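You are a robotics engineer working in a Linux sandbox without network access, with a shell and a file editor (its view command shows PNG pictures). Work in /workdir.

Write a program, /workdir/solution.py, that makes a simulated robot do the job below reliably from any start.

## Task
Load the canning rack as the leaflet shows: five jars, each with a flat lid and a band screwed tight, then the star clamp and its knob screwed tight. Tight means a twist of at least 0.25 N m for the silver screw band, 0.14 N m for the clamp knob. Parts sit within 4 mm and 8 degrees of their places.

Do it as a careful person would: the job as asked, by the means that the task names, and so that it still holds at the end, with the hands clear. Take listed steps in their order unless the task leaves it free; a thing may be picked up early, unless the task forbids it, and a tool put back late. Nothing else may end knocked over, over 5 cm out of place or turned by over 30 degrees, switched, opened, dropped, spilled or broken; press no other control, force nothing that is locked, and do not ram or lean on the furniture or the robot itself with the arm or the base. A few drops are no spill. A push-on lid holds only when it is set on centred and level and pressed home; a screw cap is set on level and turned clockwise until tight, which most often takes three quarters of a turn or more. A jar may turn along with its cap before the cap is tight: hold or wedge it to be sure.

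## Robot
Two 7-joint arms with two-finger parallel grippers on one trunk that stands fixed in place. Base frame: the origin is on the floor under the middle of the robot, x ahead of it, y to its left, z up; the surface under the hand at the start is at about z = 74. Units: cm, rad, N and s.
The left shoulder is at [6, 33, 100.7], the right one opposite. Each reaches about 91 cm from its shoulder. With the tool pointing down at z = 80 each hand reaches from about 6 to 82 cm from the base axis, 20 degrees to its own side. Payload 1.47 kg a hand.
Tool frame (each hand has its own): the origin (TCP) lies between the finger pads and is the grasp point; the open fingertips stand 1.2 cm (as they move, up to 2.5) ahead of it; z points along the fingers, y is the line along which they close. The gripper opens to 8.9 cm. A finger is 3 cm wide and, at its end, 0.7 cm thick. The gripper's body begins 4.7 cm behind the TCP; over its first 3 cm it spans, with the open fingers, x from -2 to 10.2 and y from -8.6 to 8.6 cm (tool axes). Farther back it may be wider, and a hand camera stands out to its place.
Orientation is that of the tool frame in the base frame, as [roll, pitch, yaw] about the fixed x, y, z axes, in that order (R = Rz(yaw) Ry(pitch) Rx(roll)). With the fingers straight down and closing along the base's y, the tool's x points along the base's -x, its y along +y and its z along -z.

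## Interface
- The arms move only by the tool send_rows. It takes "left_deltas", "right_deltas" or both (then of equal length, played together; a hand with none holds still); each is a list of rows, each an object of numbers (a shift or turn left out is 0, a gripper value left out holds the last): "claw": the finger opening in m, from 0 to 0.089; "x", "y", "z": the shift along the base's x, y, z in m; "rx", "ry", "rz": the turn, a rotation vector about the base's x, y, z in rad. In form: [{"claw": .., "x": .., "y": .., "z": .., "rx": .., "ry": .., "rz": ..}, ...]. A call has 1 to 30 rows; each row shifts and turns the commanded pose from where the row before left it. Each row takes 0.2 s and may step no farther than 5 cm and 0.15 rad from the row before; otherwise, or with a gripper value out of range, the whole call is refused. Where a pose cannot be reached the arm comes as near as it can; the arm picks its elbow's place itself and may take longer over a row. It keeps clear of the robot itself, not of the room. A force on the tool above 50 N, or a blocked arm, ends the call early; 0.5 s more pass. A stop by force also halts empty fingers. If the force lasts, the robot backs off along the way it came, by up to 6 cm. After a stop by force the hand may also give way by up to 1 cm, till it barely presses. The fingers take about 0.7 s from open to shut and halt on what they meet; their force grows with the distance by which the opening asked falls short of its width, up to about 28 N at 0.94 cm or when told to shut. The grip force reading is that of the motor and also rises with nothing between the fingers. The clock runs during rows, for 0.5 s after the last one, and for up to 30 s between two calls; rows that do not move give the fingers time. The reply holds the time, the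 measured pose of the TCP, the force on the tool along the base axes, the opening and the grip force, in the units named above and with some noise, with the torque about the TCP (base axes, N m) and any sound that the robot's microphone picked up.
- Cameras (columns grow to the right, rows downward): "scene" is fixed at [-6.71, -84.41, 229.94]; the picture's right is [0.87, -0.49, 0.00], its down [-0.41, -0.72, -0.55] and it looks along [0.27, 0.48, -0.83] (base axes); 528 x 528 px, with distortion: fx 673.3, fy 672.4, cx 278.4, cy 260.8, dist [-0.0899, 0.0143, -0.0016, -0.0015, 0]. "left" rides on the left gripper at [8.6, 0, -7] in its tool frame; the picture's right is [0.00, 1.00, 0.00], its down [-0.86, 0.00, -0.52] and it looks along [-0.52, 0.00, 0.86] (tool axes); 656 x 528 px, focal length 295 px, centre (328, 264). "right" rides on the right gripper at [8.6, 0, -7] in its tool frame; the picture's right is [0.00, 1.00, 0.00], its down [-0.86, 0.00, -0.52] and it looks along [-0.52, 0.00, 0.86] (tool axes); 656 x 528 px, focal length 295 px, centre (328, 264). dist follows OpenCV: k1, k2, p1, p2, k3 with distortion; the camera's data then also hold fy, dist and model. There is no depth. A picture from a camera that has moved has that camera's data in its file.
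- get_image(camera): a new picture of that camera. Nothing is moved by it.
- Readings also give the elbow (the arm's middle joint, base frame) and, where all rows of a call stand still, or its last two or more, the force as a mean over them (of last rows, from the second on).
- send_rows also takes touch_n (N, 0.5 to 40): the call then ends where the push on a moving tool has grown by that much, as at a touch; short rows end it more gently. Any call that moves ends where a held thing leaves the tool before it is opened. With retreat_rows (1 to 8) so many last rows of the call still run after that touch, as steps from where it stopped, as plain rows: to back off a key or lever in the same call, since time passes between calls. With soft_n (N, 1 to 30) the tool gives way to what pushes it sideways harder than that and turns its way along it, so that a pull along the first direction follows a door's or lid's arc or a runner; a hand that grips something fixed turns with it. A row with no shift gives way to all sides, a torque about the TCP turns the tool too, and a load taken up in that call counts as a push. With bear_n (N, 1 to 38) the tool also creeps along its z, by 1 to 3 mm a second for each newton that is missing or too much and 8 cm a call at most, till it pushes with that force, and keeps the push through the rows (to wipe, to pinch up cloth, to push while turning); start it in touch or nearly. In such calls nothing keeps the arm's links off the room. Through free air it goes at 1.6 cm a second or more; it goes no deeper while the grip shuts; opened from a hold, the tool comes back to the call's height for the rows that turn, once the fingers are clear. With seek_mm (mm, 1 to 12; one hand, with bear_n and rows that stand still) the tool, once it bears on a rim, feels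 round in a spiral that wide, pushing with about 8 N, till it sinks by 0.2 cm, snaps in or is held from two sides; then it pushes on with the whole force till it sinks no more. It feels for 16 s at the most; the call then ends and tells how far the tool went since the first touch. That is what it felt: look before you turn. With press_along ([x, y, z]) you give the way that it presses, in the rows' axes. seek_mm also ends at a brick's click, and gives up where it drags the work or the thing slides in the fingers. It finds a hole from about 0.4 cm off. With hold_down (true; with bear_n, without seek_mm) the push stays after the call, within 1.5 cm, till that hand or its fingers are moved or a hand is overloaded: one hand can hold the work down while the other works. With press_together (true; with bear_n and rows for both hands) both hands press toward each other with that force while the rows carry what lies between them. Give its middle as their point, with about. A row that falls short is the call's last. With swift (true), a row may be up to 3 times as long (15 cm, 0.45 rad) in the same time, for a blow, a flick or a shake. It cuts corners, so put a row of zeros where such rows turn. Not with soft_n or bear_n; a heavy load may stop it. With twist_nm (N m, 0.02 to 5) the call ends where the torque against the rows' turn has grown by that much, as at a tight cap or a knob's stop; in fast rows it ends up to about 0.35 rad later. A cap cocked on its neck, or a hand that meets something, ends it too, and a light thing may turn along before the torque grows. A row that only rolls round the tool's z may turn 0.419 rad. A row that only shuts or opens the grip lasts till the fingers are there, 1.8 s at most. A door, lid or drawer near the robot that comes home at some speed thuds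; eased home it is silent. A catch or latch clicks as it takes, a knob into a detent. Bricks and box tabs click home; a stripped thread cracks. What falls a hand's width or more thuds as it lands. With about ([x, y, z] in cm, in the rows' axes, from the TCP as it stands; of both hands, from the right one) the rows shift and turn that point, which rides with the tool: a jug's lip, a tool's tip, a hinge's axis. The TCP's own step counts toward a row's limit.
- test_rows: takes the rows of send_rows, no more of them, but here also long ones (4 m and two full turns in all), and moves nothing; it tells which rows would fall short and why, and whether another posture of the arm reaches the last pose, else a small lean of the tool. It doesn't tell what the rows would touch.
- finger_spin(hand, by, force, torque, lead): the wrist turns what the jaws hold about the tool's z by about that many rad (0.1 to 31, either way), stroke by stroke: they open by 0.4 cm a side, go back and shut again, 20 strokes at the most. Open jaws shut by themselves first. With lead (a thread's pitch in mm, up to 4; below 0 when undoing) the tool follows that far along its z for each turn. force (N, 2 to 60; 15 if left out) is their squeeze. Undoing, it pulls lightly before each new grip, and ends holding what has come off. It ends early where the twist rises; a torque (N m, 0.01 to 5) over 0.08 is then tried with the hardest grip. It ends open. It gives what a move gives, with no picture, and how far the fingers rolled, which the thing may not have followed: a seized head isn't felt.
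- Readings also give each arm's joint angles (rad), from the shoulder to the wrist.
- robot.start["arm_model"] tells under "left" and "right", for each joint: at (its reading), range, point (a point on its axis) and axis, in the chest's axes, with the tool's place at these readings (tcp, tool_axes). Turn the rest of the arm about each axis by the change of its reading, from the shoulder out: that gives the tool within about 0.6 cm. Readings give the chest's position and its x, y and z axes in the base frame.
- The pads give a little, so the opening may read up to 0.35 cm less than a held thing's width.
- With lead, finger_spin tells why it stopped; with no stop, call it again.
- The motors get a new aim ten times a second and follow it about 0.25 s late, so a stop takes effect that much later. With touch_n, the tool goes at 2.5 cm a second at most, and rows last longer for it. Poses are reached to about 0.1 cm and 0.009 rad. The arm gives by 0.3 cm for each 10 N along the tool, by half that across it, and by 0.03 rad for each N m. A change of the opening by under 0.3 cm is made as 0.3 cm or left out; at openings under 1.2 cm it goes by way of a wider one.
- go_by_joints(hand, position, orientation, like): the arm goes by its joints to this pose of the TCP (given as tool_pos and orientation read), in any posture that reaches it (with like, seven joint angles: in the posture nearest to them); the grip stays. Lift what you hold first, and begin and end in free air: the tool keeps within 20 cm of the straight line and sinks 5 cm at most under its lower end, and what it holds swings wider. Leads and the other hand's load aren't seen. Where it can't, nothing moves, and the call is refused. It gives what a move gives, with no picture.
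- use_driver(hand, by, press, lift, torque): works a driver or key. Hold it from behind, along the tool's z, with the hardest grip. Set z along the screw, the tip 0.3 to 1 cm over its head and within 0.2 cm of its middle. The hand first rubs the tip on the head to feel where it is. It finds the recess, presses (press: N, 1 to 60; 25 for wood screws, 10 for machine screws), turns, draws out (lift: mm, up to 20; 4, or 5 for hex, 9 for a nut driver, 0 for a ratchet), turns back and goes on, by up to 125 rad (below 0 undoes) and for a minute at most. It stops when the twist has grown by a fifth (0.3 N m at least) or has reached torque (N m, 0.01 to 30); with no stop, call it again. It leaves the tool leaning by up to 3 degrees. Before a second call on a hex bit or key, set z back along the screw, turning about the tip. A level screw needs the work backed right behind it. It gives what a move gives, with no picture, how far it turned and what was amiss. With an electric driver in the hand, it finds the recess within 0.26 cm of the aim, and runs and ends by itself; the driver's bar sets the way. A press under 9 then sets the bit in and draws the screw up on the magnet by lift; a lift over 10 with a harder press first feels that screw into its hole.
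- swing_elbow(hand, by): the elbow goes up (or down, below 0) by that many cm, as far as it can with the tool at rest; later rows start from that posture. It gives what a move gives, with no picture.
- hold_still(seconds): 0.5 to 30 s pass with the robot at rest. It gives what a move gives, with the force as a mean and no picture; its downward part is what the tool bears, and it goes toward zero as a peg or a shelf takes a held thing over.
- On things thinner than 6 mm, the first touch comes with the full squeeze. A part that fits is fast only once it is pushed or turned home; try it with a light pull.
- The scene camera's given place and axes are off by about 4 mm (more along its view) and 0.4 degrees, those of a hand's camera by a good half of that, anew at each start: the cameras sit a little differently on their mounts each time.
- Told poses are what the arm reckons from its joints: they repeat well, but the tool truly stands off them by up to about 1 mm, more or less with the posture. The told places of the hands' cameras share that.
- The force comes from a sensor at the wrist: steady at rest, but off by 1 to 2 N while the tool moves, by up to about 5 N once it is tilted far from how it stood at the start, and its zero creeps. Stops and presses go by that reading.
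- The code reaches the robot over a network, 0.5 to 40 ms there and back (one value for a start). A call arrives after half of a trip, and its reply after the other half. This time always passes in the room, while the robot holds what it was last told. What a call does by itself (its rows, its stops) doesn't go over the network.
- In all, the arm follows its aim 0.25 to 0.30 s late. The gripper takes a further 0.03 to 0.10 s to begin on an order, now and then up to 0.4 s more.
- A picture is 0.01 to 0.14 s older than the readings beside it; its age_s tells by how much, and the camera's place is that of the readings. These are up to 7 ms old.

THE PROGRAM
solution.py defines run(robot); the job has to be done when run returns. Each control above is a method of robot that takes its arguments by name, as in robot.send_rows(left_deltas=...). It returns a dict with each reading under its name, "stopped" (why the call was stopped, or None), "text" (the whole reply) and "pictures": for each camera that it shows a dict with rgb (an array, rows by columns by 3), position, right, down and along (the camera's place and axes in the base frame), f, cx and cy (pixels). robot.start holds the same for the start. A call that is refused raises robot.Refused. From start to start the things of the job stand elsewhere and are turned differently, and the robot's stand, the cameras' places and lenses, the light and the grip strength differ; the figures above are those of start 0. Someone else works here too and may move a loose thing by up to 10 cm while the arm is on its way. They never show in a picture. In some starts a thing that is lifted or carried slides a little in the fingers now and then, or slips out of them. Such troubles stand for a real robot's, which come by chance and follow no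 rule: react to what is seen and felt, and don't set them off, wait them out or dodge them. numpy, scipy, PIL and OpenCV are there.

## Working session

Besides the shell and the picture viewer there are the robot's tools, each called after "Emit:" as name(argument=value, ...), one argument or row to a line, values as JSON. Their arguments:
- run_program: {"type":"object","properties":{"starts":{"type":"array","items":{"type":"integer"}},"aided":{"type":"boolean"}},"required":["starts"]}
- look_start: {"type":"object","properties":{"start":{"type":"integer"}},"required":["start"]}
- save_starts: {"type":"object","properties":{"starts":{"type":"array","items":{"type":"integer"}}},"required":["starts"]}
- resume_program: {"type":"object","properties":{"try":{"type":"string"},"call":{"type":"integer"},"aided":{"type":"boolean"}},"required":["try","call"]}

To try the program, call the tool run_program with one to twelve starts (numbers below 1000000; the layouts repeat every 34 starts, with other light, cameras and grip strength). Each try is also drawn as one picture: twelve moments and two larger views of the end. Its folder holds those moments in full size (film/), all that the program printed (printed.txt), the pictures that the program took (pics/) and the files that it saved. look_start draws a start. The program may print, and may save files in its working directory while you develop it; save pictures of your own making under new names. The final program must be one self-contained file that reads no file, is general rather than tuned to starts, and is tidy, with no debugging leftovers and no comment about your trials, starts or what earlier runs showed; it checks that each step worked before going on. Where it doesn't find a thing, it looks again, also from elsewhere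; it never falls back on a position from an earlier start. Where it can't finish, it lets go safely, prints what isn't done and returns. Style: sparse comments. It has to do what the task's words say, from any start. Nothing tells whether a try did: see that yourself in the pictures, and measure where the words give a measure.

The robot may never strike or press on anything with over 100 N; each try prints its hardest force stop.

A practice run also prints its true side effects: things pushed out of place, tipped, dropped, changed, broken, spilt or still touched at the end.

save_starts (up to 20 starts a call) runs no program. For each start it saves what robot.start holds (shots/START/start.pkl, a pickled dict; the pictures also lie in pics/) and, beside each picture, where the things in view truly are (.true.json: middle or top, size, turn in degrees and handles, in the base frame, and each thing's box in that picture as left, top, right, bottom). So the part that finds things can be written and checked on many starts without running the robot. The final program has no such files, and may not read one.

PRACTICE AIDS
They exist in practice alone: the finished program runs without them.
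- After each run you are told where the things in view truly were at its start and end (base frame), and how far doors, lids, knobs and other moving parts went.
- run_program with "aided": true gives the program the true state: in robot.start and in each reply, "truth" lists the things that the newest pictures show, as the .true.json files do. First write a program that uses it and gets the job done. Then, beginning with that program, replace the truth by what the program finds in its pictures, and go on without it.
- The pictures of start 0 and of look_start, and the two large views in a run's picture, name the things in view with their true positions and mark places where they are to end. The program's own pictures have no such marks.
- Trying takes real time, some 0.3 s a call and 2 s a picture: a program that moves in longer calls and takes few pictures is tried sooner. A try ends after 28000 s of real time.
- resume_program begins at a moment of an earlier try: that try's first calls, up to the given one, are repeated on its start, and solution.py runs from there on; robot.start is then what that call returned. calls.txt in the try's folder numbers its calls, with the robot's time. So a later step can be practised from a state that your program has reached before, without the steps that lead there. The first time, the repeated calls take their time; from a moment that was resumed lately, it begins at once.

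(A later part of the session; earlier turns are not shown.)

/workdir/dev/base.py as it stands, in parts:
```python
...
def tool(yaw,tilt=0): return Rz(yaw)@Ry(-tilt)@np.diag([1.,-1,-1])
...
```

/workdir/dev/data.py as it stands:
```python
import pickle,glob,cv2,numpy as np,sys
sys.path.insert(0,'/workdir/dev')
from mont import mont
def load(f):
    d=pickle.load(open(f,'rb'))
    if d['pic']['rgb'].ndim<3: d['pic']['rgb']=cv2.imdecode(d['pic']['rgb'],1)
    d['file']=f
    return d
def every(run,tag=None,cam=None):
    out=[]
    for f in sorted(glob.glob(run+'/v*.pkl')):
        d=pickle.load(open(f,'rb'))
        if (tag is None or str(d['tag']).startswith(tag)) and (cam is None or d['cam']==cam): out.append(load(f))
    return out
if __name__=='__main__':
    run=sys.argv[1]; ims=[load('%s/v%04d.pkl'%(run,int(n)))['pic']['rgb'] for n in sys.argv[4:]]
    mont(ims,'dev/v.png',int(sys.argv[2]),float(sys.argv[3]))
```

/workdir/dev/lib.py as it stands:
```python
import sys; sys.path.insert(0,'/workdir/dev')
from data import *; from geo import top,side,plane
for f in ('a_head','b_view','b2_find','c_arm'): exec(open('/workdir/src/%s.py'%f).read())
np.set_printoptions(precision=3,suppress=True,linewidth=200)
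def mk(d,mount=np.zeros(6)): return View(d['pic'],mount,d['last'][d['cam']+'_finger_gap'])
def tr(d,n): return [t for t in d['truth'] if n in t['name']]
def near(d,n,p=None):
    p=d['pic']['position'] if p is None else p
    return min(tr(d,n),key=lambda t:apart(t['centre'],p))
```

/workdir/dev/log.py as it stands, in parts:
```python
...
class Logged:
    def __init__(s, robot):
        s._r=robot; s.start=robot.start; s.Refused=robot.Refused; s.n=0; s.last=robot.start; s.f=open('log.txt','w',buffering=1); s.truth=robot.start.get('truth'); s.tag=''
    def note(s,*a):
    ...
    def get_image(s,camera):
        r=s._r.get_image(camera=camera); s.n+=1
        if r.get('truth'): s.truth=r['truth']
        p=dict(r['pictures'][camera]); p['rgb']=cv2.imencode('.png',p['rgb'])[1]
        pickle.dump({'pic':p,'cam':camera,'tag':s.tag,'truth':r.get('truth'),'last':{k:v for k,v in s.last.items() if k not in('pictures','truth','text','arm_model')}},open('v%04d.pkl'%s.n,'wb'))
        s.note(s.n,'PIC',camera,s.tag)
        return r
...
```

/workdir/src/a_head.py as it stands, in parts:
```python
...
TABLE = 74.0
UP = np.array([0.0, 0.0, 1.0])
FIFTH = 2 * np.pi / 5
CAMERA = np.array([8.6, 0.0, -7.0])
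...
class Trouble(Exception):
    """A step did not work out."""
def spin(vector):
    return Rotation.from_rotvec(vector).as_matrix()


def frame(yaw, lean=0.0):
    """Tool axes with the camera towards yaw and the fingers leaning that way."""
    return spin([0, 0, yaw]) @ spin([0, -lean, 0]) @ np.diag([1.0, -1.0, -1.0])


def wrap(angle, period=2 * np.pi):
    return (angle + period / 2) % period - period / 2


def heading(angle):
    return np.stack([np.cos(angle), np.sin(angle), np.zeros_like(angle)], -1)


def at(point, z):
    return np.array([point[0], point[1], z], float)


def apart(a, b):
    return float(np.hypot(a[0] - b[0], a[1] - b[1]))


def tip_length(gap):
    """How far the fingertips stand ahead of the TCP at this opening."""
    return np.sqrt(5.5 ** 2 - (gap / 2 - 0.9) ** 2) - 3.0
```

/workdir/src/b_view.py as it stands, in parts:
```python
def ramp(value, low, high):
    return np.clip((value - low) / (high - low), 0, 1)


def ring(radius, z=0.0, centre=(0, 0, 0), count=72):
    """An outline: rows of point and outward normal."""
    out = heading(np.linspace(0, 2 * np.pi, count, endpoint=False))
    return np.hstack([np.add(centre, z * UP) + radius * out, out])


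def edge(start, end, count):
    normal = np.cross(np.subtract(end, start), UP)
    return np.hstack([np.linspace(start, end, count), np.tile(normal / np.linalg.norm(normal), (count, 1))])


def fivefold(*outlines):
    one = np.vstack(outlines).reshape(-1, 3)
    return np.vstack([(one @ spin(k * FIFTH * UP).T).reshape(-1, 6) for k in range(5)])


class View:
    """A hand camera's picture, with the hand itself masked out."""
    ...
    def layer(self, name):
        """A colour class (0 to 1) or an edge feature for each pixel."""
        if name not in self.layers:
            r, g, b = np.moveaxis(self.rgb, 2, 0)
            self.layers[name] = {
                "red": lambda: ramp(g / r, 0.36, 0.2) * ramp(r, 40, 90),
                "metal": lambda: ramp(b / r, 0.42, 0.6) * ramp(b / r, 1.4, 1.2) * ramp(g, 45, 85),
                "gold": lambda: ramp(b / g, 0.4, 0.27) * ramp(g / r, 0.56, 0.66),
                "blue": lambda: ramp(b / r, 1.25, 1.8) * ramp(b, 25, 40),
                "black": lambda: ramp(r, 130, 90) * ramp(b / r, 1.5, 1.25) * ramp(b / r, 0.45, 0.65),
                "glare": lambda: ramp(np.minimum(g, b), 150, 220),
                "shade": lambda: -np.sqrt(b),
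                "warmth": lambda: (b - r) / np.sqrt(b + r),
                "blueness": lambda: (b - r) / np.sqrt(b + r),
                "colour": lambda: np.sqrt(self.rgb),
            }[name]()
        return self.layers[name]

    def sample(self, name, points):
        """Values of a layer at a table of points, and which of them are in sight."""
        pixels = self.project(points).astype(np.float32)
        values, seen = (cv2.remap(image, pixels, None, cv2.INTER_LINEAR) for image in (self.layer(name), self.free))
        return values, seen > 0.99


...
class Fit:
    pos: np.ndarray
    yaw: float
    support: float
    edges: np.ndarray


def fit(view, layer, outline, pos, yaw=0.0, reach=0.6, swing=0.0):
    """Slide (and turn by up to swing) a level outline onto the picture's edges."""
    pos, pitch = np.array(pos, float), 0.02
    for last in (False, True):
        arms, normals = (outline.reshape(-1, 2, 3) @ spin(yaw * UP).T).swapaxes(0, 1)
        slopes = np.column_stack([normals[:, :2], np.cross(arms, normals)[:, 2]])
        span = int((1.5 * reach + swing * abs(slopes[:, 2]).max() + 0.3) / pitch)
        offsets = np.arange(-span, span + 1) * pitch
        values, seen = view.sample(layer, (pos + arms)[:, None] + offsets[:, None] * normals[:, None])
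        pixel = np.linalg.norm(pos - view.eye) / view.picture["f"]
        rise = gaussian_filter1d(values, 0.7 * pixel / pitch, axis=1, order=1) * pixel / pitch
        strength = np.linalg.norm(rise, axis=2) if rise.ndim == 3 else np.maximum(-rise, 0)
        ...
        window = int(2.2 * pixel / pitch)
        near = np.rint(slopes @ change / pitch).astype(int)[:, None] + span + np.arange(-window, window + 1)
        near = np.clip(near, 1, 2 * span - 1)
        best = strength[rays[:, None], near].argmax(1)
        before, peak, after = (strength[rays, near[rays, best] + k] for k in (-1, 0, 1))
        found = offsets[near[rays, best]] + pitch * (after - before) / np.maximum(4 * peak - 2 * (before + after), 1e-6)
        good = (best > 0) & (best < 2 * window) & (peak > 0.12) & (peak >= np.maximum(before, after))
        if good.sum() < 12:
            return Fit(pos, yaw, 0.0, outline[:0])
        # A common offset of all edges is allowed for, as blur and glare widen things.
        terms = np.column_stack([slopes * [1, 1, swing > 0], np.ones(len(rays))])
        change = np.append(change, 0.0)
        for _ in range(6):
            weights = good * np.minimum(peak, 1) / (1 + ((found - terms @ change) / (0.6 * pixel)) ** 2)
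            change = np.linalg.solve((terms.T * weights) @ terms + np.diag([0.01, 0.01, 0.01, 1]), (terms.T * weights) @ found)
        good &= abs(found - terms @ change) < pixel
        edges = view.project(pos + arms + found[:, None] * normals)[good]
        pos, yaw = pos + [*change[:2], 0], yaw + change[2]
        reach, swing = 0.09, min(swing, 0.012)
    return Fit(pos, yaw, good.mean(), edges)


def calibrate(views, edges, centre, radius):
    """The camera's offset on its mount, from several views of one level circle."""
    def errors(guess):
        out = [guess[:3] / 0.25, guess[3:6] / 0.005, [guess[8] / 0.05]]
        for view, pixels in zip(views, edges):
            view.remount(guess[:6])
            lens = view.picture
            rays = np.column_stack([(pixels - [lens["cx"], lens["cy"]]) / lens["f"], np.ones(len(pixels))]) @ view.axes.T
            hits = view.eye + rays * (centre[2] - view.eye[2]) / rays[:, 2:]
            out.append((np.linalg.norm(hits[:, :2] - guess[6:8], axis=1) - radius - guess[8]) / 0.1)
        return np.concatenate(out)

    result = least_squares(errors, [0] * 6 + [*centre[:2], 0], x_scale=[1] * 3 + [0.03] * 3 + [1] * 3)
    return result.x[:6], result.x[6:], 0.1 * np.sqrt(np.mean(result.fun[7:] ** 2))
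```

```bash
cd /workdir && python - <<'E'
s=open('src/b_view.py').read()
s=s.replace('''                "warmth": lambda: (b - r) / np.sqrt(b + r),\n''','')
s=s.replace('''                "glare":''','''                "wood": lambda: ramp(b / r, 0.6, 0.42) * ramp(r, 20, 35),\n                "glare":''')
open('src/b_view.py','w').write(s)
E
cat > src/b2_find.py <<'E'


@dataclass(eq=False)
class Kind:
    """A part's shape, look and grip; heights count from its underside."""
    name: str
    radius: float
    height: float
    colour: str
    patch: tuple  # height, inner and outer radius of the coloured patch, radius clear of it
    layer: str
    outline: np.ndarray
    rests: tuple  # heights at which it may be found
    seat: float = TABLE  # height at which it meets the rack
    width: float = 0.0
    tips: float = 0.0  # height of the fingertips in the grip
    max_lean: float = 0.45


@dataclass(eq=False)
class Part:
    kind: Kind
    pos: np.ndarray
    yaw: float = 0.0


ARM_SIDES = edge((2.2, -0.6, 0.3), (6.4, -0.6, 0.3), 10), edge((6.4, 0.6, 0.3), (2.2, 0.6, 0.3), 10)
HOLES = fivefold(ring(3.06, 2.65, (7.5, 0, 0), 36))
RACK = Kind("rack", 11.0, 3.1, "metal", (3.1, 0, 10.5, 12.0), "colour", ring(11.0, 3.1, count=150), (TABLE,))
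JAR = Kind("jar", 2.9, 7.2, "red", (6.3, 0, 1.8, 3.2), "shade", ring(2.25, 7.0), (TABLE,), 74.7, 5.8, 3.6)
LID = Kind("lid", 2.4, 0.5, "gold", (0.5, 0, 2.1, 2.7), "colour", ring(2.41, 0.45), (75.8, TABLE), 81.6, 4.8, 0.13, 0.3)
BAND = Kind("band", 2.8, 1.5, "metal", (1.5, 2.05, 2.6, 3.1), "shade", ring(1.99, 1.5), (TABLE,), 81.1, 5.5, 0.3, 0.2)
STAR = Kind("star", 7.0, 1.6, "blue", (1.0, 0.8, 1.8, 7.5), "blueness", fivefold(*ARM_SIDES), (76.2, TABLE), 82.25, 3.1, 0.55)
KNOB = Kind("knob", 1.7, 2.6, "black", (1.8, 0, 1.3, 2.2), "blueness", ring(1.65, 1.8), (TABLE,), 85.0, 3.2, 0.4)
CELL = 0.25


def floor_plan(views, layer, centre, half):
    """A layer seen from above at the centre's height, merged over views."""
    steps = np.arange(-half, half + CELL, CELL)
    grid = centre + np.stack(np.meshgrid(steps, steps, [0], indexing="ij"), -1)[:, :, 0]
    total, weight = 0.0, 0.0
    for view in views:
        values, seen = view.sample(layer, grid)
        steepness = (view.eye[2] - centre[2]) / np.linalg.norm(grid - view.eye, axis=2)
        trust = seen * np.maximum(steepness - 0.5, 0) ** 2
        if layer in ("red", "gold"):
            trust *= 1.001 - view.sample("glare", grid)[0]
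        total, weight = total + trust * values, weight + trust
    return grid, total / (weight + 1e-9), weight > 0


def ring_mean(image, seen, inner, outer):
    count = int(outer / CELL)
    radii = np.hypot(*np.mgrid[-count:count + 1, -count:count + 1]) * CELL
    kernel = ((radii >= inner) & (radii <= outer)).astype(float)
    total, share = (cv2.filter2D(a, -1, kernel / kernel.sum(), borderType=cv2.BORDER_CONSTANT)
                    for a in (image * seen, seen * 1.0))
    return np.where(share > 0.45, total / np.maximum(share, 0.1), np.nan)


def spot(views, kind, centre, half, least=0.4):
    """Likely parts of a kind that stand at the centre's height, best first."""
    height, inner, outer, beyond = kind.patch
    region = centre + height * UP, half + beyond
    grid, image, seen = floor_plan(views, kind.colour, *region)
    others = 1 - floor_plan(views, "wood", *region)[1] if kind is KNOB else image
    score = ring_mean(image, seen, inner, outer) - ring_mean(others, seen, beyond, beyond + 0.7)
    if kind is BAND:
        score -= ring_mean(image, seen, 0, 1.5)
    score = np.nan_to_num(score)
    found = []
    while score.max() > least and len(found) < 10:
        best = np.unravel_index(score.argmax(), score.shape)
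        away = grid - grid[best]
        distance = np.linalg.norm(away, axis=2)
        top = np.maximum(score - 0.85 * score[best], 0) * (distance < 1.2)
        arms = (image * np.exp(5j * np.arctan2(away[..., 1], away[..., 0])))[(distance > 3) & (distance < 6)]
        pos = at(np.average(grid.reshape(-1, 3), 0, top.ravel()), centre[2])
        found.append(Part(kind, pos, np.angle(arms.sum()) / 5 if kind is STAR else 0.0))
        print("  spot", kind.name, pos.round(1), round(score[best], 2))  # dev
        score[distance < 1.8 * kind.radius] = 0
    return found


def measure(view, part, reach=0.6):
    """Fit the part's outline near its place."""
    kind = part.kind
    found = fit(view, kind.layer, kind.outline, part.pos, part.yaw, reach, 0.06 * (kind is STAR))
    print("  measure", kind.name, found.pos.round(2), (found.pos - part.pos)[:2].round(2), "yaw %.3f sup %.2f scale %.3f" % (found.yaw, found.support, found.growth))  # dev
    return found


def find_leaflet(views, rack):
    """Points along the foot of the leaflet, the large white patch behind the rack."""
    grid, image, _ = floor_plan(views, "metal", at(rack.pos, TABLE), 50)
    beyond = (np.linalg.norm(grid - rack.pos, axis=2) > 12.5) & (grid[..., 0] > rack.pos[0] + 5)
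    paper = cv2.morphologyEx(((image > 0.6) & beyond).astype(np.uint8), cv2.MORPH_OPEN, np.ones((5, 5)))
    count, labels, stats, _ = cv2.connectedComponentsWithStats(paper)
    sheets = [k for k in range(1, count) if stats[k, cv2.CC_STAT_AREA] * CELL ** 2 > 40]
    paper = np.isin(labels, sheets)
    return np.array([grid[paper[:, k].argmax(), k] for k in range(0, len(grid), 4) if paper[:, k].any()]).reshape(-1, 3)
E
python - <<'E'
s=open('/workdir/src/b_view.py').read()
s=s.replace('''    support: float
    edges''','''    support: float
    growth: float
    edges''').replace("Fit(pos, yaw, 0.0, outline[:0])","Fit(pos, yaw, 0.0, 0.0, np.zeros((0, 2)))").replace("Fit(pos, yaw, good.mean(), edges)","Fit(pos, yaw, good.mean(), change[3], edges)").replace("for last in (False, True):","for _ in range(2):")
open('/workdir/src/b_view.py','w').write(s)
E
cat > src/c_arm.py <<'E'


JOINT_STIFFNESS = np.array([1500, 1500, 1000, 1000, 1000, 800, 800.0])


def grip_pose(kind, pos, yaw, lean):
    """Tool pose that holds a part at pos; a leaning hand takes it near the fingertips' low corner."""
    axes = frame(yaw, lean)
    shift = min(0.7, 2 * lean)
    tips = pos + (kind.tips + (1.5 - shift) * np.sin(lean)) * UP
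    return tips + axes @ [shift, 0, -tip_length(kind.width)], yaw, lean


def view_pose(target, height, yaw, lean, slant=0.17):
    """Tool pose at that height from which the camera looks down on the target."""
    axes = frame(yaw, lean)
    slant = max(slant, min(lean, 0.26))
    ray, camera = axes @ [-np.sin(slant), 0, np.cos(slant)], axes @ CAMERA
    return target + ray * (height + camera[2] - target[2]) / ray[2] - camera, yaw, lean


def lifted(pose, by):
    return (pose[0] + by * UP, *pose[1:])


def level(pose, height):
    return (at(pose[0], height), *pose[1:])


def hand_points(pose, gap):
    """Points on the outside of the fingers, the gripper's body and the camera."""
    tip = tip_length(gap)
    profile = (0, 0), (0.75, 0), (1.05, 1.7), (1.3, 3.3), (2.3, 4.6), (4.15, 5.9), (4.15, 9)
    points = [(x, side * (gap / 2 + out), tip - back) for x in (-1.5, 0, 1.5) for side in (-1, 1) for out, back in profile]
    points += [(x, y, -4.7) for x in (-2, 0, 2, 4, 6, 8, 10.2) for y in (-4.7, -2.3, 0, 2.3, 4.7)]
    points += [(x, y, -8) for x in (-5.7, 11) for y in (-4, 0, 4)]
    return pose[0] + np.array(points) @ frame(*pose[1:]).T


class Arm:
    def __init__(self, robot, side, readings):
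        self.robot, self.side, self.readings = robot, side, readings
        self.model = robot.start["arm_model"][side]
        self.shoulder = np.add(robot.start["chest position"], self.model["point"][0])
        self.mount = np.zeros(6)
        self.calibrated = False
        self.held = None

    def read(self, name):
        return np.array(self.readings[f"{self.side}_{name}"], float)

    pos = property(lambda self: self.read("tool_pos"))
    force = property(lambda self: self.read("contact_force"))
    torque = property(lambda self: self.read("wrist_torque"))
    gap = property(lambda self: float(self.read("finger_gap")))
    axes = property(lambda self: Rotation.from_euler("xyz", self.read("orientation")).as_matrix())
    lean = property(lambda self: np.arcsin(self.axes[2, 0]))
    pose = property(lambda self: (self.pos, self.yaw, self.lean))

    @property
    def yaw(self):
        """The tool's yaw, unwrapped by the wrist's roll."""
        roll = self.read("joint angles")[6] * np.sign(self.model["axis"][6][2])
        guess = self.bearing(self.pos) + roll
        return guess + wrap(np.arctan2(self.axes[1, 0], self.axes[0, 0]) - guess)

    def bearing(self, point):
        return np.arctan2(point[1] - self.shoulder[1], point[0] - self.shoulder[0])

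    def reaches(self, pose):
        z = frame(*pose[1:])[:, 2]
        line = pose[0] - 24.7 * z - self.shoulder
        out = line - z * (line @ z)
        return 20.0 < np.linalg.norm(line - 7.6 * out / np.linalg.norm(out)) < 64.0

    def send(self, rows, **options):
        """Play rows; returns why the arm stopped early, or None."""
        for i in range(0, len(rows), 30):
            reply = self.robot.send_rows(**{self.side + "_deltas": rows[i:i + 30]}, **options)
            self.readings.update(reply)
            if reply["stopped"]:
                return reply["stopped"]
        return None

    @staticmethod
    def row(shift=(0, 0, 0), turn=(0, 0, 0)):
        values = [*(np.array(shift) / 100), *turn]
        return dict(zip(("x", "y", "z", "rx", "ry", "rz"), map(float, values)))

    def path(self, poses, step=4.5, start=None):
        """Rows from the present pose through poses of (position, yaw, lean)."""
        rows, axes = [], frame(*start[1:]) if start else self.axes
        last = np.hstack(start or self.pose)
        for pose in poses:
            change = np.hstack(pose) - last
            count = int(max(np.linalg.norm(change[:3]) / step, np.linalg.norm(change[3:]) / 0.13)) + 1
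            for k in range(1, count + 1):
                turned = frame(*(last + change * k / count)[3:])
                rows.append(self.row(change[:3] / count, Rotation.from_matrix(turned @ axes.T).as_rotvec()))
                axes = turned
            last = last + change
        return rows

    def move(self, *poses, step=4.5):
        """Go through poses in free air."""
        stopped = self.send(self.path(poses, step) + [{}])
        if not stopped and np.linalg.norm(self.pos - poses[-1][0]) > 0.2:
            stopped = self.send(self.path(poses[-1:], step) + [{}])
        if stopped or np.linalg.norm(self.pos - poses[-1][0]) > 0.5:
            raise Trouble(f"the {self.side} arm did not arrive ({stopped})")

    def feel(self, pose, touch, step=0.5):
        """Go to a pose, or as far as a touch; tells whether there was one."""
        return bool(self.send(self.path([pose], step), touch_n=touch))

    def jaws(self, gap):
        self.send([{"claw": float(np.clip(gap, 0, 8.9)) / 100}])

    def look(self):
        return View(self.robot.get_image(camera=self.side)["pictures"][self.side], self.mount, self.gap)

    def compliance(self):
        """Shift of the aim (cm) per newton of force on the tool."""
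        turn, shift, points, axes = np.eye(3), np.zeros(3), [], []
        joints = zip(self.model["point"], self.model["axis"], self.read("joint angles") - self.model["at"])
        for point, axis, angle in joints:
            points.append(turn @ point + shift)
            axes.append(turn @ axis)
            about = spin(axes[-1] * angle)
            turn, shift = about @ turn, about @ (shift - points[-1]) + points[-1]
        levers = np.cross(axes, turn @ self.model["tcp"] + shift - np.array(points))
        return (levers.T / JOINT_STIFFNESS) @ levers / 100 + self.axes @ np.diag([0.015, 0.015, 0.03]) @ self.axes.T

    def load(self, force, rounds=3):
        """Shift the aim until the force on the tool reads as given."""
        for _ in range(rounds):
            missing = force - self.force
            if abs(missing).max() < 1.0:
                break
            self.send([self.row(-self.compliance() @ missing / 2)] * 2 + [{}])
E
cat > src/d_job.py <<'E'


CLEAR = 87.5  # height above everything on the table
PARKS = {"left": (35.0, 52.0, 103.0), "right": (35.0, -50.0, 103.0)}
SURVEYS = (
    {"left": ((46, 52), (63, 50), (63, 16), (46, 14)), "right": ((46, -28), (63, -26))},
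    {"left": ((36, 62), (56, 66), (66, 34), (36, 30)), "right": ((36, -8), (60, -6), (66, -40), (40, -46))},
)
LEANS = np.arange(0, 0.76, 0.05)
FLAT = np.pi / 7  # angle between the band's flats
PITCH = 0.4


class Job:
    def __init__(self, robot):
        self.robot = robot
        readings = dict(robot.start)
        self.arms = [Arm(robot, side, readings) for side in ("left", "right")]
        self.rack = None
        self.leaflet = np.zeros((0, 3))
        self.loose = []
        self.stands = []
        self.stacks = [[] for _ in range(6)]  # what is on each of the five holes and on the post

    # Room and reach

    def station(self, index):
        if self.stacks[index]:
            return self.stacks[index][-1].pos
        return self.rack.pos + (7.5 * heading(self.rack.yaw + index * FIFTH) if index < 5 else 0)

    def clearance(self, points, around):
        """Least room between points and all that does not stand right at around."""
        parts = self.loose + sum(self.stacks, [])
        posts = [(*p.pos[:2], p.kind.radius, p.pos[2] + p.kind.height) for p in parts]
        posts.append((*self.rack.pos[:2], 0.8, 85.2))
        posts = [post for post in posts if apart(post, around) > 1.5]
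        posts.append((*self.rack.pos[:2], RACK.radius, TABLE + RACK.height))
        posts = np.array(posts)
        beside = np.linalg.norm(points[:, None, :2] - posts[:, :2], axis=2) - posts[:, 2]
        room = np.maximum(beside, points[:, 2:] - posts[:, 3]).min()
        if len(self.leaflet):
            sheet = self.leaflet + (points[:, None, 2:] - TABLE) * [0.55, 0, 1]
            away = points[:, None] - sheet
            room = min(room, np.maximum(abs(away[..., 1]) - 1, -away[..., 0]).min() - 0.5)
        return room

    def yaws(self, arm, kind, pos, lean):
        """Yaws at which the arm can take or leave a part at pos, best first."""
        rated = []
        for turn in np.arange(-2.0, 2.01, 0.1):
            yaw = arm.bearing(pos) + turn
            pose = grip_pose(kind, pos, yaw, lean)
            top = self.cruise(kind, lean)
            if all(map(arm.reaches, (pose, level(pose, top), view_pose(pos, top, yaw, lean)))):
                room = self.clearance(hand_points(pose, kind.width + 1.4), pos)
                if room > 0.3:
                    rated.append((min(room, 1.5) - 0.4 * abs(turn), yaw))
        return [yaw for _, yaw in sorted(rated, reverse=True)]

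    @staticmethod
    def cruise(kind, lean):
        """TCP height at which the hand and a part in it pass over everything."""
        return grip_pose(kind, CLEAR * UP, 0.0, lean)[0][2]

    def travel(self, arm, pose):
        """Rise, cross over and come down to a pose, with the other arm out of the way."""
        for other in self.arms:
            if other is not arm:
                self.park(other)
        self.cross(arm, pose)

    def cross(self, arm, pose):
        top = self.cruise(arm.held.kind if arm.held else BAND, max(arm.lean, pose[2]))
        arm.move(level(arm.pose, max(top, arm.pos[2])), level(pose, max(top, pose[0][2])), pose)

    def park(self, arm):
        home = np.array(PARKS[arm.side])
        if np.linalg.norm(arm.pos - home) > 1:
            self.cross(arm, (home, arm.bearing(home), 0.0))

    def view(self, arm, target, height, turn=0.0, slant=0.17):
        """A picture of the target from above, leaning no more than reach requires."""
        for lean in LEANS:
            pose = view_pose(target, height, arm.bearing(target) + turn, lean, slant)
            if arm.reaches(pose):
                self.travel(arm, pose)
                return arm.look()
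        raise Trouble(f"the {arm.side} camera cannot get over {target[:2].round()}")

    # Finding things

    def survey(self):
        """Look the table over and list the rack and all parts that are not on it yet."""
        self.robot.tag = "survey"  # dev
        views = []
        for stops in SURVEYS:
            for arm in self.arms:
                for x, y in stops[arm.side]:
                    self.travel(arm, (np.array([x, y, 104.0]), 0.0, 0.3))
                    views.append(arm.look())
            middle = np.array([58.0, 12.0, TABLE])
            if not any(self.stacks):
                self.rack = next(iter(spot(views, RACK, middle, 45, 0.7)), None)
            if self.rack is None:
                continue
            self.leaflet = find_leaflet(views, self.rack)
            self.loose, missing = [], []
            for kind, count in ((JAR, 5), (LID, 5), (BAND, 5), (STAR, 1), (KNOB, 1)):
                count -= sum(part.kind is kind for part in sum(self.stacks, []))
                found = [part for part in spot(views, kind, at(middle, kind.rests[0]), 62)
                         if apart(part.pos, self.rack.pos) > RACK.radius]
                self.loose += found[:count]
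                missing += [kind.name] * (count - len(found))
            if not missing:
                return
        if self.rack is None:
            raise Trouble("the rack was not found")
        print("Not found:", ", ".join(missing))

    def calibrate(self, arm):
        """Work out how the camera sits on the hand, from views of a band."""
        self.robot.tag = "cal"  # dev
        bands = [part for part in self.loose if part.kind is BAND]
        for band in sorted(bands, key=lambda part: abs(apart(part.pos, arm.shoulder) - 48)):
            views, fits = [], []
            for height, turn, slant in ((90, -1.5, 0.17), (99, -1.5, 0.17), (90, -1.3, 0.6),
                                        (90, 1.3, 0.6), (99, 1.5, 0.17), (90, 1.5, 0.17)):
                pose = view_pose(band.pos + BAND.height * UP, height, arm.bearing(band.pos) + turn, 0.0, slant)
                if arm.reaches(pose) and self.clearance(hand_points(pose, 8.9), band.pos) > 1:
                    self.travel(arm, pose)
                    views.append(arm.look())
                    fits.append(measure(views[-1], band, 0.9))
            good = [k for k, found in enumerate(fits) if found.support > 0.7]
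            if len(good) >= 5:
                mount, error = calibrate([views[k] for k in good], [fits[k].edges for k in good], band.pos + BAND.height * UP, 1.99)
                print("mount", arm.side, mount.round(4), error)  # dev
                if error < 0.05:
                    arm.mount, arm.calibrated = mount, True
                    return
        raise Trouble(f"the {arm.side} camera could not be calibrated")

    def measure_rack(self, view):
        """Refresh the rack's place and turn from a picture of it; tells whether that worked."""
        rim = measure(view, self.rack, 1.0)
        if rim.support < 0.5:
            return False
        self.rack.pos = rim.pos
        empty = np.repeat([not stack for stack in self.stacks[:5]], len(HOLES) // 5)
        guesses = [self.rack.yaw] if any(self.stacks) else np.arange(7) * FIFTH / 7
        holes = max((fit(view, "colour", HOLES[empty], rim.pos, yaw, 0.1, 0.1) for yaw in guesses), key=lambda f: f.support)
        print("  holes", (holes.pos - rim.pos).round(2), "yaw %.3f sup %.2f" % (holes.yaw, holes.support))  # dev
        if holes.support > 0.4 and (empty.mean() > 0.5 or abs(holes.yaw - self.rack.yaw) > 0.03):
            self.rack.yaw = holes.yaw
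        return holes.support > 0.4

    def inspect(self, arm, part, yaw, lean):
        """Measure a loose part from above, following it if it has been moved."""
        kind = part.kind
        self.robot.tag = "inspect " + kind.name  # dev
        for turn, rise in ((0, 0), (0, 0), (0.3, 6), (-0.3, 12), (0, 0)):
            target = part.pos + kind.height * UP
            pose = view_pose(target, self.cruise(BAND, lean) + rise, yaw + turn, lean, 0.3 if kind is STAR else 0.17)
            if not arm.reaches(pose):
                continue
            self.travel(arm, pose)
            view = arm.look()
            others = [p for p in self.loose + sum(self.stacks, []) if p is not part and p.kind is kind]
            seen = [p for p in spot([view], kind, part.pos, 13) if all(apart(p.pos, o.pos) > 2.5 for o in others)]
            for guess in sorted(seen, key=lambda p: apart(p.pos, part.pos)):
                found = measure(view, guess)
                if found.support > 0.5:
                    moved = apart(found.pos, part.pos)
                    part.pos, part.yaw = found.pos, found.yaw
                    if moved < 2:
                        return
                    raise Trouble(f"the {kind.name} has been moved")
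        self.loose.remove(part)
        raise Trouble(f"the {kind.name} is gone from its place")

    # Handling

    def pick(self, arm, part, lean):
        kind = part.kind
        yaw = self.yaws(arm, kind, part.pos, lean)[0]
        arm.jaws(kind.width + 1.4)
        self.inspect(arm, part, yaw, lean)
        pose = grip_pose(kind, part.pos, yaw, lean)
        self.robot.tag = "hover " + kind.name  # dev
        self.travel(arm, lifted(pose, kind.height - kind.tips + 1.0))
        found = measure(arm.look(), part)
        if found.support < 0.3 or apart(found.pos, part.pos) > 0.45:
            raise Trouble(f"the {kind.name} is no longer under the hand")
        if arm.feel(pose, 4.0) and arm.pos[2] - pose[0][2] > 0.3:
            raise Trouble(f"the fingers met something above the {kind.name}")
        arm.jaws(0)
        if abs(arm.gap - kind.width) > 0.45:
            arm.jaws(kind.width + 1.4)
            raise Trouble(f"the {kind.name} was not gripped")
        arm.held, arm.offset = part, arm.axes.T @ (part.pos - arm.pos)
        arm.twist = part.yaw - arm.yaw
        self.robot.tag = "gripped " + kind.name; measure(arm.look(), part)  # dev
        self.loose.remove(part)
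        arm.move(lifted(arm.pose, 2.0), step=0.7)

    def holding_pose(self, arm, pos, yaw, lean):
        return pos - frame(yaw, lean) @ arm.offset, yaw, lean

    def check_hold(self, arm, view):
        part = arm.held
        part.pos, part.yaw = arm.pos + arm.axes @ arm.offset, arm.yaw + arm.twist
        measure(view, part)

    def lower(self, arm, pos, yaw, lean, gap=0.8, touch=3.0):
        """Set the held part down at pos; returns how far above that it met something."""
        pose = self.holding_pose(arm, pos, yaw, lean)
        self.travel(arm, lifted(pose, gap))
        arm.move(lifted(pose, gap))
        self.robot.tag = "above " + arm.held.kind.name; arm.look()  # dev
        arm.feel(lifted(pose, -0.5), touch, 0.15)
        arm.held.pos = arm.pos + arm.axes @ arm.offset
        print("lower", arm.held.kind.name, (arm.held.pos - pos).round(2), arm.force)  # dev
        return arm.held.pos[2] - pos[2]

    def release(self, arm):
        part, arm.held = arm.held, None
        arm.jaws(part.kind.width + 1.0)
        arm.move(lifted(arm.pose, part.kind.height), step=1.5)
        return part

    def plan(self, part, goal):
        """The arm and the lean that take the part straight to the goal, if there are any."""
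        for lean in LEANS[LEANS < part.kind.max_lean + 0.01]:
            for arm in self.arms:
                if self.yaws(arm, part.kind, part.pos, lean) and self.yaws(arm, part.kind, goal, lean):
                    return arm, lean
        return None

    def hand_over(self, part, goal):
        """Move a part to a free spot on the table from where it can be taken to the goal."""
        kind = part.kind
        corners = np.array([p[:2] for p in self.stands], np.float32)
        table = cv2.convexHull(corners)
        spots = []
        for x in np.arange(30.0, 86, 2):
            for y in np.arange(-40.0, 60, 2):
                room = min(apart((x, y), p) - 9 for p in self.furniture)
                room = min(room, *(apart((x, y), p.pos) - p.kind.radius for p in self.loose + [self.rack] if p is not part))
                if room > kind.radius + 2.5 and cv2.pointPolygonTest(table, (x, y), False) >= 0:
                    spots.append((min(room, 9) - 0.05 * apart((x, y), part.pos), x, y))
        for lean in LEANS:
            for arm in self.arms:
                if not self.yaws(arm, kind, part.pos, lean):
                    continue
                for _, x, y in sorted(spots, reverse=True):
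                    pos = np.array([x, y, TABLE])
                    if not self.arms[0].reaches((at(pos, 90), 0.0, 0.0)):
                        continue
                    yaws = self.yaws(arm, kind, pos, lean)
                    if yaws and self.plan(Part(kind, pos), goal):
                        self.pick(arm, part, lean)
                        self.lower(arm, pos, yaws[0], lean)
                        self.loose.append(self.release(arm))
                        part.pos[2] = TABLE
                        return
        raise Trouble(f"the {kind.name} is out of reach")

    def fetch(self, kind, index):
        """Pick up a part for a station; returns the arm that holds it and its lean."""
        goal = at(self.station(index), kind.seat)
        parts = sorted((p for p in self.loose if p.kind is kind), key=lambda p: apart(p.pos, goal))
        if not parts:
            self.survey()
            raise Trouble(f"no {kind.name} was in sight")
        plans = [(plan, part) for part in parts for plan in [self.plan(part, goal)] if plan]
        if not plans:
            self.hand_over(parts[0], goal)
            return self.fetch(kind, index)
        (arm, lean), part = min(plans, key=lambda item: item[0][1])
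        self.pick(arm, part, lean)
        return arm, lean

    def aim(self, arm, index, lean):
        """With a part in the hand, measure the station; returns its place and the yaw to use."""
        kind = arm.held.kind
        self.robot.tag = "aim " + kind.name  # dev
        yaw = self.yaws(arm, kind, at(self.station(index), kind.seat), lean)[0]
        if kind in (LID, BAND):
            below = self.stacks[index][-1]
            self.travel(arm, view_pose(at(below.pos, 82.0), self.cruise(kind, lean), yaw, lean))
            view = arm.look()
            found = measure(view, below)
            if found.support < 0.5:
                raise Trouble(f"the {below.kind.name} is not where it was left")
            below.pos = found.pos
        else:
            view = self.view_rack(arm, lean)
            if kind is JAR:
                self.measure_rack(view)
            else:
                self.rack.pos = measure(view, self.rack).pos
        self.check_hold(arm, view)
        return at(self.station(index), kind.seat), yaw

    def view_rack(self, arm, lean=0.0):
        self.travel(arm, view_pose(at(self.rack.pos, 77.1), 94.0, arm.bearing(self.rack.pos), lean, 0.26))
        return arm.look()

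    def confirm(self, arm, part, index):
        """Look whether the part sits on its station, and note it there."""
        self.robot.tag = "confirm " + part.kind.name  # dev
        self.travel(arm, view_pose(part.pos + part.kind.height * UP, self.cruise(BAND, arm.lean) + 1, arm.yaw, arm.lean))
        found = measure(arm.look(), part)
        part.pos = found.pos
        self.stacks[index].append(part)

    # The steps

    def load_jar(self, index):
        arm, lean = self.fetch(JAR, index)
        goal, yaw = self.aim(arm, index, lean)
        self.travel(arm, lifted(self.holding_pose(arm, goal, yaw, lean), 3.4))
        self.lower(arm, goal, yaw, lean, 3.4)
        arm.held.pos[2] = JAR.seat
        self.confirm(arm, self.release(arm), index)

    def load_lid(self, index):
        arm, lean = self.fetch(LID, index)
        goal, yaw = self.aim(arm, index, lean)
        self.lower(arm, goal, yaw, lean, touch=2.0)
        arm.held.pos[2] = LID.seat
        self.confirm(arm, self.release(arm), index)

    def load_band(self, index):
        arm, lean = self.fetch(BAND, index)
        goal, yaw = self.aim(arm, index, lean)
        self.lower(arm, goal, yaw, lean, 1.6)
        band = arm.held
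        self.run_down(arm, band, lean, 80.73)
        self.tighten_band(arm, band, lean)
        self.confirm(arm, self.release(arm), index)

    def sweep(self, arm, part, lean):
        """The range of yaw over which the hand can turn a part."""
        middle = arm.bearing(part.pos)
        free = [turn for turn in np.arange(0.1, 1.41, 0.1)
                if all(arm.reaches(grip_pose(part.kind, part.pos, middle + s * turn, lean)) for s in (-1, 1))]
        return middle - max(free, default=0.1), middle + max(free, default=0.1)

    def arc(self, part, start, end, lean, pitch=0.0, step=0.12):
        turns = np.linspace(0, end - start, int(abs(end - start) / step) + 2)
        return [grip_pose(part.kind, part.pos + turn / (2 * np.pi) * pitch * UP, start + turn, lean) for turn in turns]

    def regrip(self, arm, part, yaw, lean):
        """Open, turn to yaw round the part and close again; returns the free force and torque."""
        arm.jaws(part.kind.width + 0.9)
        arm.move(*self.arc(part, arm.yaw, yaw, lean))
        zero = arm.force, arm.torque
        arm.jaws(0)
        return zero

    def run_down(self, arm, part, lean, lowest):
        low, high = self.sweep(arm, part, lean)
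        for _ in range(int(16 / (high - low)) + 1):
            free, _ = self.regrip(arm, part, high, lean)
            arm.load(free + 6 * UP, 1)
            poses = self.arc(part, high, low, lean, PITCH)
            stopped = arm.send(arm.path(poses[1:], start=poses[0]), twist_nm=0.08)
            print("stroke", arm.pos, round(arm.yaw - high, 2), arm.force, arm.torque, stopped)  # dev
            arm.load(free, 2)
            part.pos[2] = max(lowest, (arm.pos + arm.axes @ arm.offset)[2])
            if stopped:
                return
        raise Trouble(f"the {part.kind.name} does not run up against a stop")

    def tighten_band(self, arm, band, lean):
        low, high = self.sweep(arm, band, lean)
        radial = np.arctan2(*(band.pos - self.rack.pos)[1::-1])
        for attempt in range(4):
            middle = (low + high) / 2
            wanted = np.clip(middle + wrap(radial + np.pi / 2 - middle, np.pi) + 0.15, low + 0.5, high - FLAT)
            probes = []
            for yaw in wanted + np.arange(3) * FLAT / 3:
                self.regrip(arm, band, yaw, lean)
                probes.append((arm.gap - 5.5) * np.exp(2j * np.pi * (yaw - wanted) / FLAT))
            yaw = wanted + np.angle(-sum(probes)) / (2 * np.pi) % 1 * FLAT
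            free, idle = self.regrip(arm, band, yaw, lean)
            print("flats", np.abs(probes).round(2), arm.gap)  # dev
            side = frame(yaw)[:, 1]
            side = side * np.sign(np.cross(band.pos - self.rack.pos, side)[2] or 1)
            best = 0.0
            for step in range(10):
                arm.load(free + 8.5 * UP - 10 * side, 3 if step == 0 else 1)
                poses = self.arc(band, yaw, yaw - 0.04, lean)
                arm.send(arm.path(poses[1:], start=poses[0]))
                yaw -= 0.04
                twist = (arm.torque - idle + np.cross(arm.pos - band.pos, arm.force - free) / 100)[2]
                print("  twist %.2f" % twist, (arm.force - free).round(1), arm.gap, arm.pos[2])  # dev
                best = max(best, twist)
                if best > 0.31:
                    break
            arm.load(free)
            if best > 0.31:
                return
        raise Trouble("the band could not be tightened")

    def load_star(self):
        arm, lean = self.fetch(STAR, 5)
        goal, yaw = self.aim(arm, 5, lean)
        yaw += wrap(self.rack.yaw - arm.twist - yaw, FIFTH)
        self.lower(arm, goal, yaw, lean, 3.6)
        self.confirm(arm, self.release(arm), 5)

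    def run(self):
        for arm in self.arms:
            self.park(arm)
        self.survey()
        self.stands = [part.pos.copy() for part in self.loose + [self.rack]]
        self.furniture = [part.pos.copy() for part in self.loose if part.kind in (LID, STAR)]
        for arm in self.arms[::-1]:
            self.calibrate(arm)
        self.robot.tag = "rack"  # dev
        self.measure_rack(self.view_rack(self.arms[0]))
        far_first = sorted(range(5), key=lambda k: -self.station(k)[0])
        for step in (self.load_jar, self.load_lid, self.load_band):
            for index in far_first:
                print("==", step.__name__, index)  # dev
                step(index)
        self.load_star()
        arm, lean = self.fetch(KNOB, 5)


def run(robot):
    robot = Logged(robot)  # dev
    Job(robot).run()
E
cat >> dev/log.py <<'E'
_print=print
def print(*a):
    LOG.append(0)
    with open('log.txt','a') as f: _print(*a,file=f)
    if not str(a[0]).startswith(('  ','==','stroke','lower','flats','mount')): _print(*a)
LOG=[]
np.set_printoptions(precision=3,suppress=True,linewidth=200)
E
sed -i "s/s.f=open('log.txt','w',buffering=1)/s.f=open('log.txt','a',buffering=1)/" dev/log.py
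sed -i 's/return result.x\[:6\], result.x\[6:\], 0.1/return result.x[:6], 0.1/' src/b_view.py
cat > build.sh <<'E'
#!/bin/bash
cd /workdir
if [ "$1" = final ]; then cat src/a_head.py src/b_view.py src/b2_find.py src/c_arm.py src/d_job.py | grep -v '# dev$' > solution.py
else cat src/a_head.py src/b_view.py src/b2_find.py src/c_arm.py src/d_job.py dev/log.py $@ > solution.py; fi
python -m py_compile solution.py && wc -l solution.py
E
chmod +x build.sh; ./build.sh
cat > dev/t.py <<'E'
from lib import *
for run in (3,42):
    D=every('runs/018_start%d'%run,'survey'); V=[mk(d) for d in D]
    r=spot(V,RACK,np.array([58,12,74.]),45,.7)[0]; print(find_leaflet(V,r)[::4,:2].T)
    spot(V,KNOB,np.array([58,12,74.]),62)
E
python dev/t.py
```

```text
902 solution.py
  spot rack [65.2  9.6 74. ] 0.87
[[88.487 88.487 88.737 88.737 88.737 88.737 88.737 88.737 88.737 88.737 88.737]
 [-1.421  2.579  6.579 10.579 14.579 18.579 22.579 26.579 30.579 34.579 38.579]]
  spot knob [79.8 14.4 74. ] 0.82
  spot knob [28.9 -6.5 74. ] 0.63
  spot knob [19.4 45.  74. ] 0.54
  spot knob [24.3 36.6 74. ] 0.5
  spot knob [27.2 39.1 74. ] 0.48
  spot rack [67.8  7.2 74. ] 0.86
[[ 85.583  86.083  86.583  86.833  87.333  87.833  88.333  89.083  89.583]
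 [-12.77   -8.77   -4.77   -0.77    3.23    7.23   11.23   15.23   19.23 ]]
  spot knob [63.4 52.2 74. ] 0.86
  spot knob [28.7 -6.5 74. ] 0.85
  spot knob [19.4 45.3 74. ] 0.54
  spot knob [24.  36.5 74. ] 0.52
  spot knob [27.1 39.2 74. ] 0.46
```

Emit:
run_program(
  starts=[3],
  aided=true,
)

```text
start 3: the program crashed; ended at 7 s after 1 calls; force stops 0; side effects: none; picture: runs/019_start3/film.png
truly, at the start (base frame, cm): round canning rack middle [65.5, 10.0, 79.6], turned -90.0 degrees; open strawberry jam jar middle [48.3, 9.3, 77.6], turned -148.0 degrees; flat gold lid middle [72.9, -9.9, 76.0], turned -89.0 degrees; open strawberry jam jar middle [52.2, 38.5, 77.6], turned 148.0 degrees; flat gold lid middle [73.0, -18.1, 76.0], turned -89.0 degrees; open strawberry jam jar middle [53.2, 54.9, 77.6], turned -162.0 degrees; flat gold lid middle [73.1, -26.3, 76.0], turned -89.0 degrees; open strawberry jam jar middle [50.9, 27.1, 77.6], turned -112.0 degrees; flat gold lid middle [65.1, -14.1, 76.0], turned -89.0 degrees; open strawberry jam jar middle [60.9, 42.3, 77.6], turned -90.0 degrees; flat gold lid middle [65.2, -22.3, 76.0], turned -89.0 degrees; blue star clamp middle [76.5, 43.6, 77.0], turned -31.0 degrees; silver screw band middle [48.1, -7.8, 74.7], turned -8.0 degrees; silver screw band middle [54.9, -31.1, 74.7], turned 86.0 degrees; silver screw band middle [54.8, -16.9, 74.7], turned -98.0 degrees; silver screw band middle [83.1, 1.3, 74.7], turned -31.0 degrees
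truly, at the end (base frame, cm): round canning rack middle [65.5, 10.0, 79.6], turned -90.0 degrees; open strawberry jam jar middle [48.3, 9.3, 77.6], turned -148.0 degrees; flat gold lid middle [72.9, -9.9, 76.0], turned -89.0 degrees; open strawberry jam jar middle [52.2, 38.5, 77.6], turned 148.0 degrees; flat gold lid middle [73.0, -18.1, 76.0], turned -89.0 degrees; open strawberry jam jar middle [53.2, 54.9, 77.6], turned -162.0 degrees; flat gold lid middle [73.1, -26.3, 76.0], turned -89.0 degrees; open strawberry jam jar middle [50.9, 27.1, 77.6], turned -112.0 degrees; flat gold lid middle [65.1, -14.1, 76.0], turned -89.0 degrees; open strawberry jam jar middle [60.9, 42.3, 77.6], turned -90.0 degrees; flat gold lid middle [65.2, -22.3, 76.0], turned -89.0 degrees; blue star clamp middle [76.5, 43.6, 77.0], turned -31.0 degrees; silver screw band middle [48.1, -7.8, 74.7], turned -8.0 degrees; silver screw band middle [54.9, -31.1, 74.7], turned 86.0 degrees; silver screw band middle [54.8, -16.9, 74.7], turned -98.0 degrees; silver screw band middle [83.1, 1.3, 74.7], turned -31.0 degrees
Traceback (most recent call last):
  File "solution.py", line 867, in run
    Job(robot).run()
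    ~~~~~~~~~~~~~~^^
  File "solution.py", line 848, in run
    self.park(arm)
    ~~~~~~~~~^^^^^
  File "solution.py", line 512, in park
    self.cross(arm, (home, arm.bearing(home), 0.0))
    ~~~~~~~~~~^^^^^^^^^^^^^^^^^^^^^^^^^^^^^^^^^^^^^
  File "solution.py", line 507, in cross
    arm.move(level(arm.pose, max(top, arm.pos[2])), level(pose, max(top, pose[0][2])), pose)
    ~~~~~~~~^^^^^^^^^^^^^^^^^^^^^^^^^^^^^^^^^^^^^^^^^^^^^^^^^^^^^^^^^^^^^^^^^^^^^^^^^^^^^^^^
  File "solution.py", line 398, in move
    stopped = self.send(self.path(poses, step) + [{}])
  File "solution.py", line 371, in send
    reply = self.robot.send_rows(**{self.side + "_deltas": rows[i:i + 30]}, **options)
  File "solution.py", line 893, in call
    s.note(s.n,h[0],'t%.0f'%r['time'],'n%d'%len(k.get(h+'_deltas',[])),o or '','p',r[h+'_tool_pos'],'o',r[h+'_orientation'],'F',r[h+'_contact_force'],'Tz',r[h+'_wrist_torque'][2],'g',r[h+'_finger_gap'],r[h+'_finger_force'],'j7',r[h+'_joint angles'][6],' | '.join(ex)[:230])
    ~~~~~~^^^^^^^^^^^^^^^^^^^^^^^^^^^^^^^^^^^^^^^^^^^^^^^^^^^^^^^^^^^^^^^^^^^^^^^^^^^^^^^^^^^^^^^^^^^^^^^^^^^^^^^^^^^^^^^^^^^^^^^^^^^^^^^^^^^^^^^^^^^^^^^^^^^^^^^^^^^^^^^^^^^^^^^^^^^^^^^^^^^^^^^^^^^^^^^^^^^^^^^^^^^^^^^^^^^^^^^^^^^^^^^^^^^^^^^^^^^^^^^^^^^^^^^^^^^^^^^^^^^^^^^
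  File "solution.py", line 875, in note
    print(*a,file=s.f)
    ~~~~~^^^^^^^^^^^^^
TypeError: print() got an unexpected keyword argument 'file'
```

```bash
cd /workdir && sed -i 's/        print(\*a,file=s.f)/        _print(*a,file=s.f)/' dev/log.py && cat >> dev/log.py <<'E'
_run=run
def run(robot):
    import traceback
    try: _run(robot)
    except Exception as e:
        print('EXC',repr(e)[:300],[(f.name,f.lineno) for f in traceback.extract_tb(e.__traceback__)][2:])
E
./build.sh
```

```text
908 solution.py
```

Emit:
run_program(
  starts=[3],
  aided=true,
)

```text
start 3: the program ran to its end; ended at 260 s after 172 calls; force stops 0; side effects: none; picture: runs/020_start3/film.png
truly, at the start (base frame, cm): round canning rack middle [65.5, 10.0, 79.6], turned -90.0 degrees; open strawberry jam jar middle [48.3, 9.3, 77.6], turned -148.0 degrees; flat gold lid middle [72.9, -9.9, 76.0], turned -89.0 degrees; open strawberry jam jar middle [52.2, 38.5, 77.6], turned 148.0 degrees; flat gold lid middle [73.0, -18.1, 76.0], turned -89.0 degrees; open strawberry jam jar middle [53.2, 54.9, 77.6], turned -162.0 degrees; flat gold lid middle [73.1, -26.3, 76.0], turned -89.0 degrees; open strawberry jam jar middle [50.9, 27.1, 77.6], turned -112.0 degrees; flat gold lid middle [65.1, -14.1, 76.0], turned -89.0 degrees; open strawberry jam jar middle [60.9, 42.3, 77.6], turned -90.0 degrees; flat gold lid middle [65.2, -22.3, 76.0], turned -89.0 degrees; blue star clamp middle [76.5, 43.6, 77.0], turned -31.0 degrees; silver screw band middle [48.1, -7.8, 74.7], turned -8.0 degrees; silver screw band middle [54.9, -31.1, 74.7], turned 86.0 degrees; silver screw band middle [54.8, -16.9, 74.7], turned -98.0 degrees; silver screw band middle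 [83.1, 1.3, 74.7], turned -31.0 degrees
truly, at the end (base frame, cm): round canning rack middle [65.5, 10.0, 79.6], turned -90.0 degrees; open strawberry jam jar middle [73.0, 10.1, 78.3], turned -136.0 degrees; flat gold lid middle [72.0, -8.1, 75.7], turned -67.0 degrees; open strawberry jam jar middle [59.3, 5.6, 78.3], turned 114.0 degrees; flat gold lid middle [73.0, -18.1, 76.0], turned -89.0 degrees; open strawberry jam jar middle [59.3, 14.4, 78.3], turned 164.0 degrees; flat gold lid middle [73.1, -26.3, 76.0], turned -89.0 degrees; open strawberry jam jar middle [67.8, 3.0, 78.3], turned -136.0 degrees; flat gold lid middle [73.0, 10.0, 81.8], turned -69.0 degrees; open strawberry jam jar middle [67.7, 17.1, 78.3], turned -143.0 degrees; flat gold lid middle [65.2, -22.3, 76.0], turned -89.0 degrees; blue star clamp middle [76.5, 43.6, 77.0], turned -31.0 degrees; silver screw band middle [48.1, -7.8, 74.7], turned -8.0 degrees; silver screw band middle [54.9, -31.1, 74.7], turned 86.0 degrees; silver screw band middle [54.8, -16.9, 74.7], turned -98.0 degrees; silver screw band middle [83.1, 1.3, 74.7], turned -31.0 degrees
EXC Trouble('the lid was not gripped') [('run', 860), ('load_lid', 760), ('fetch', 712), ('pick', 631)]
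```

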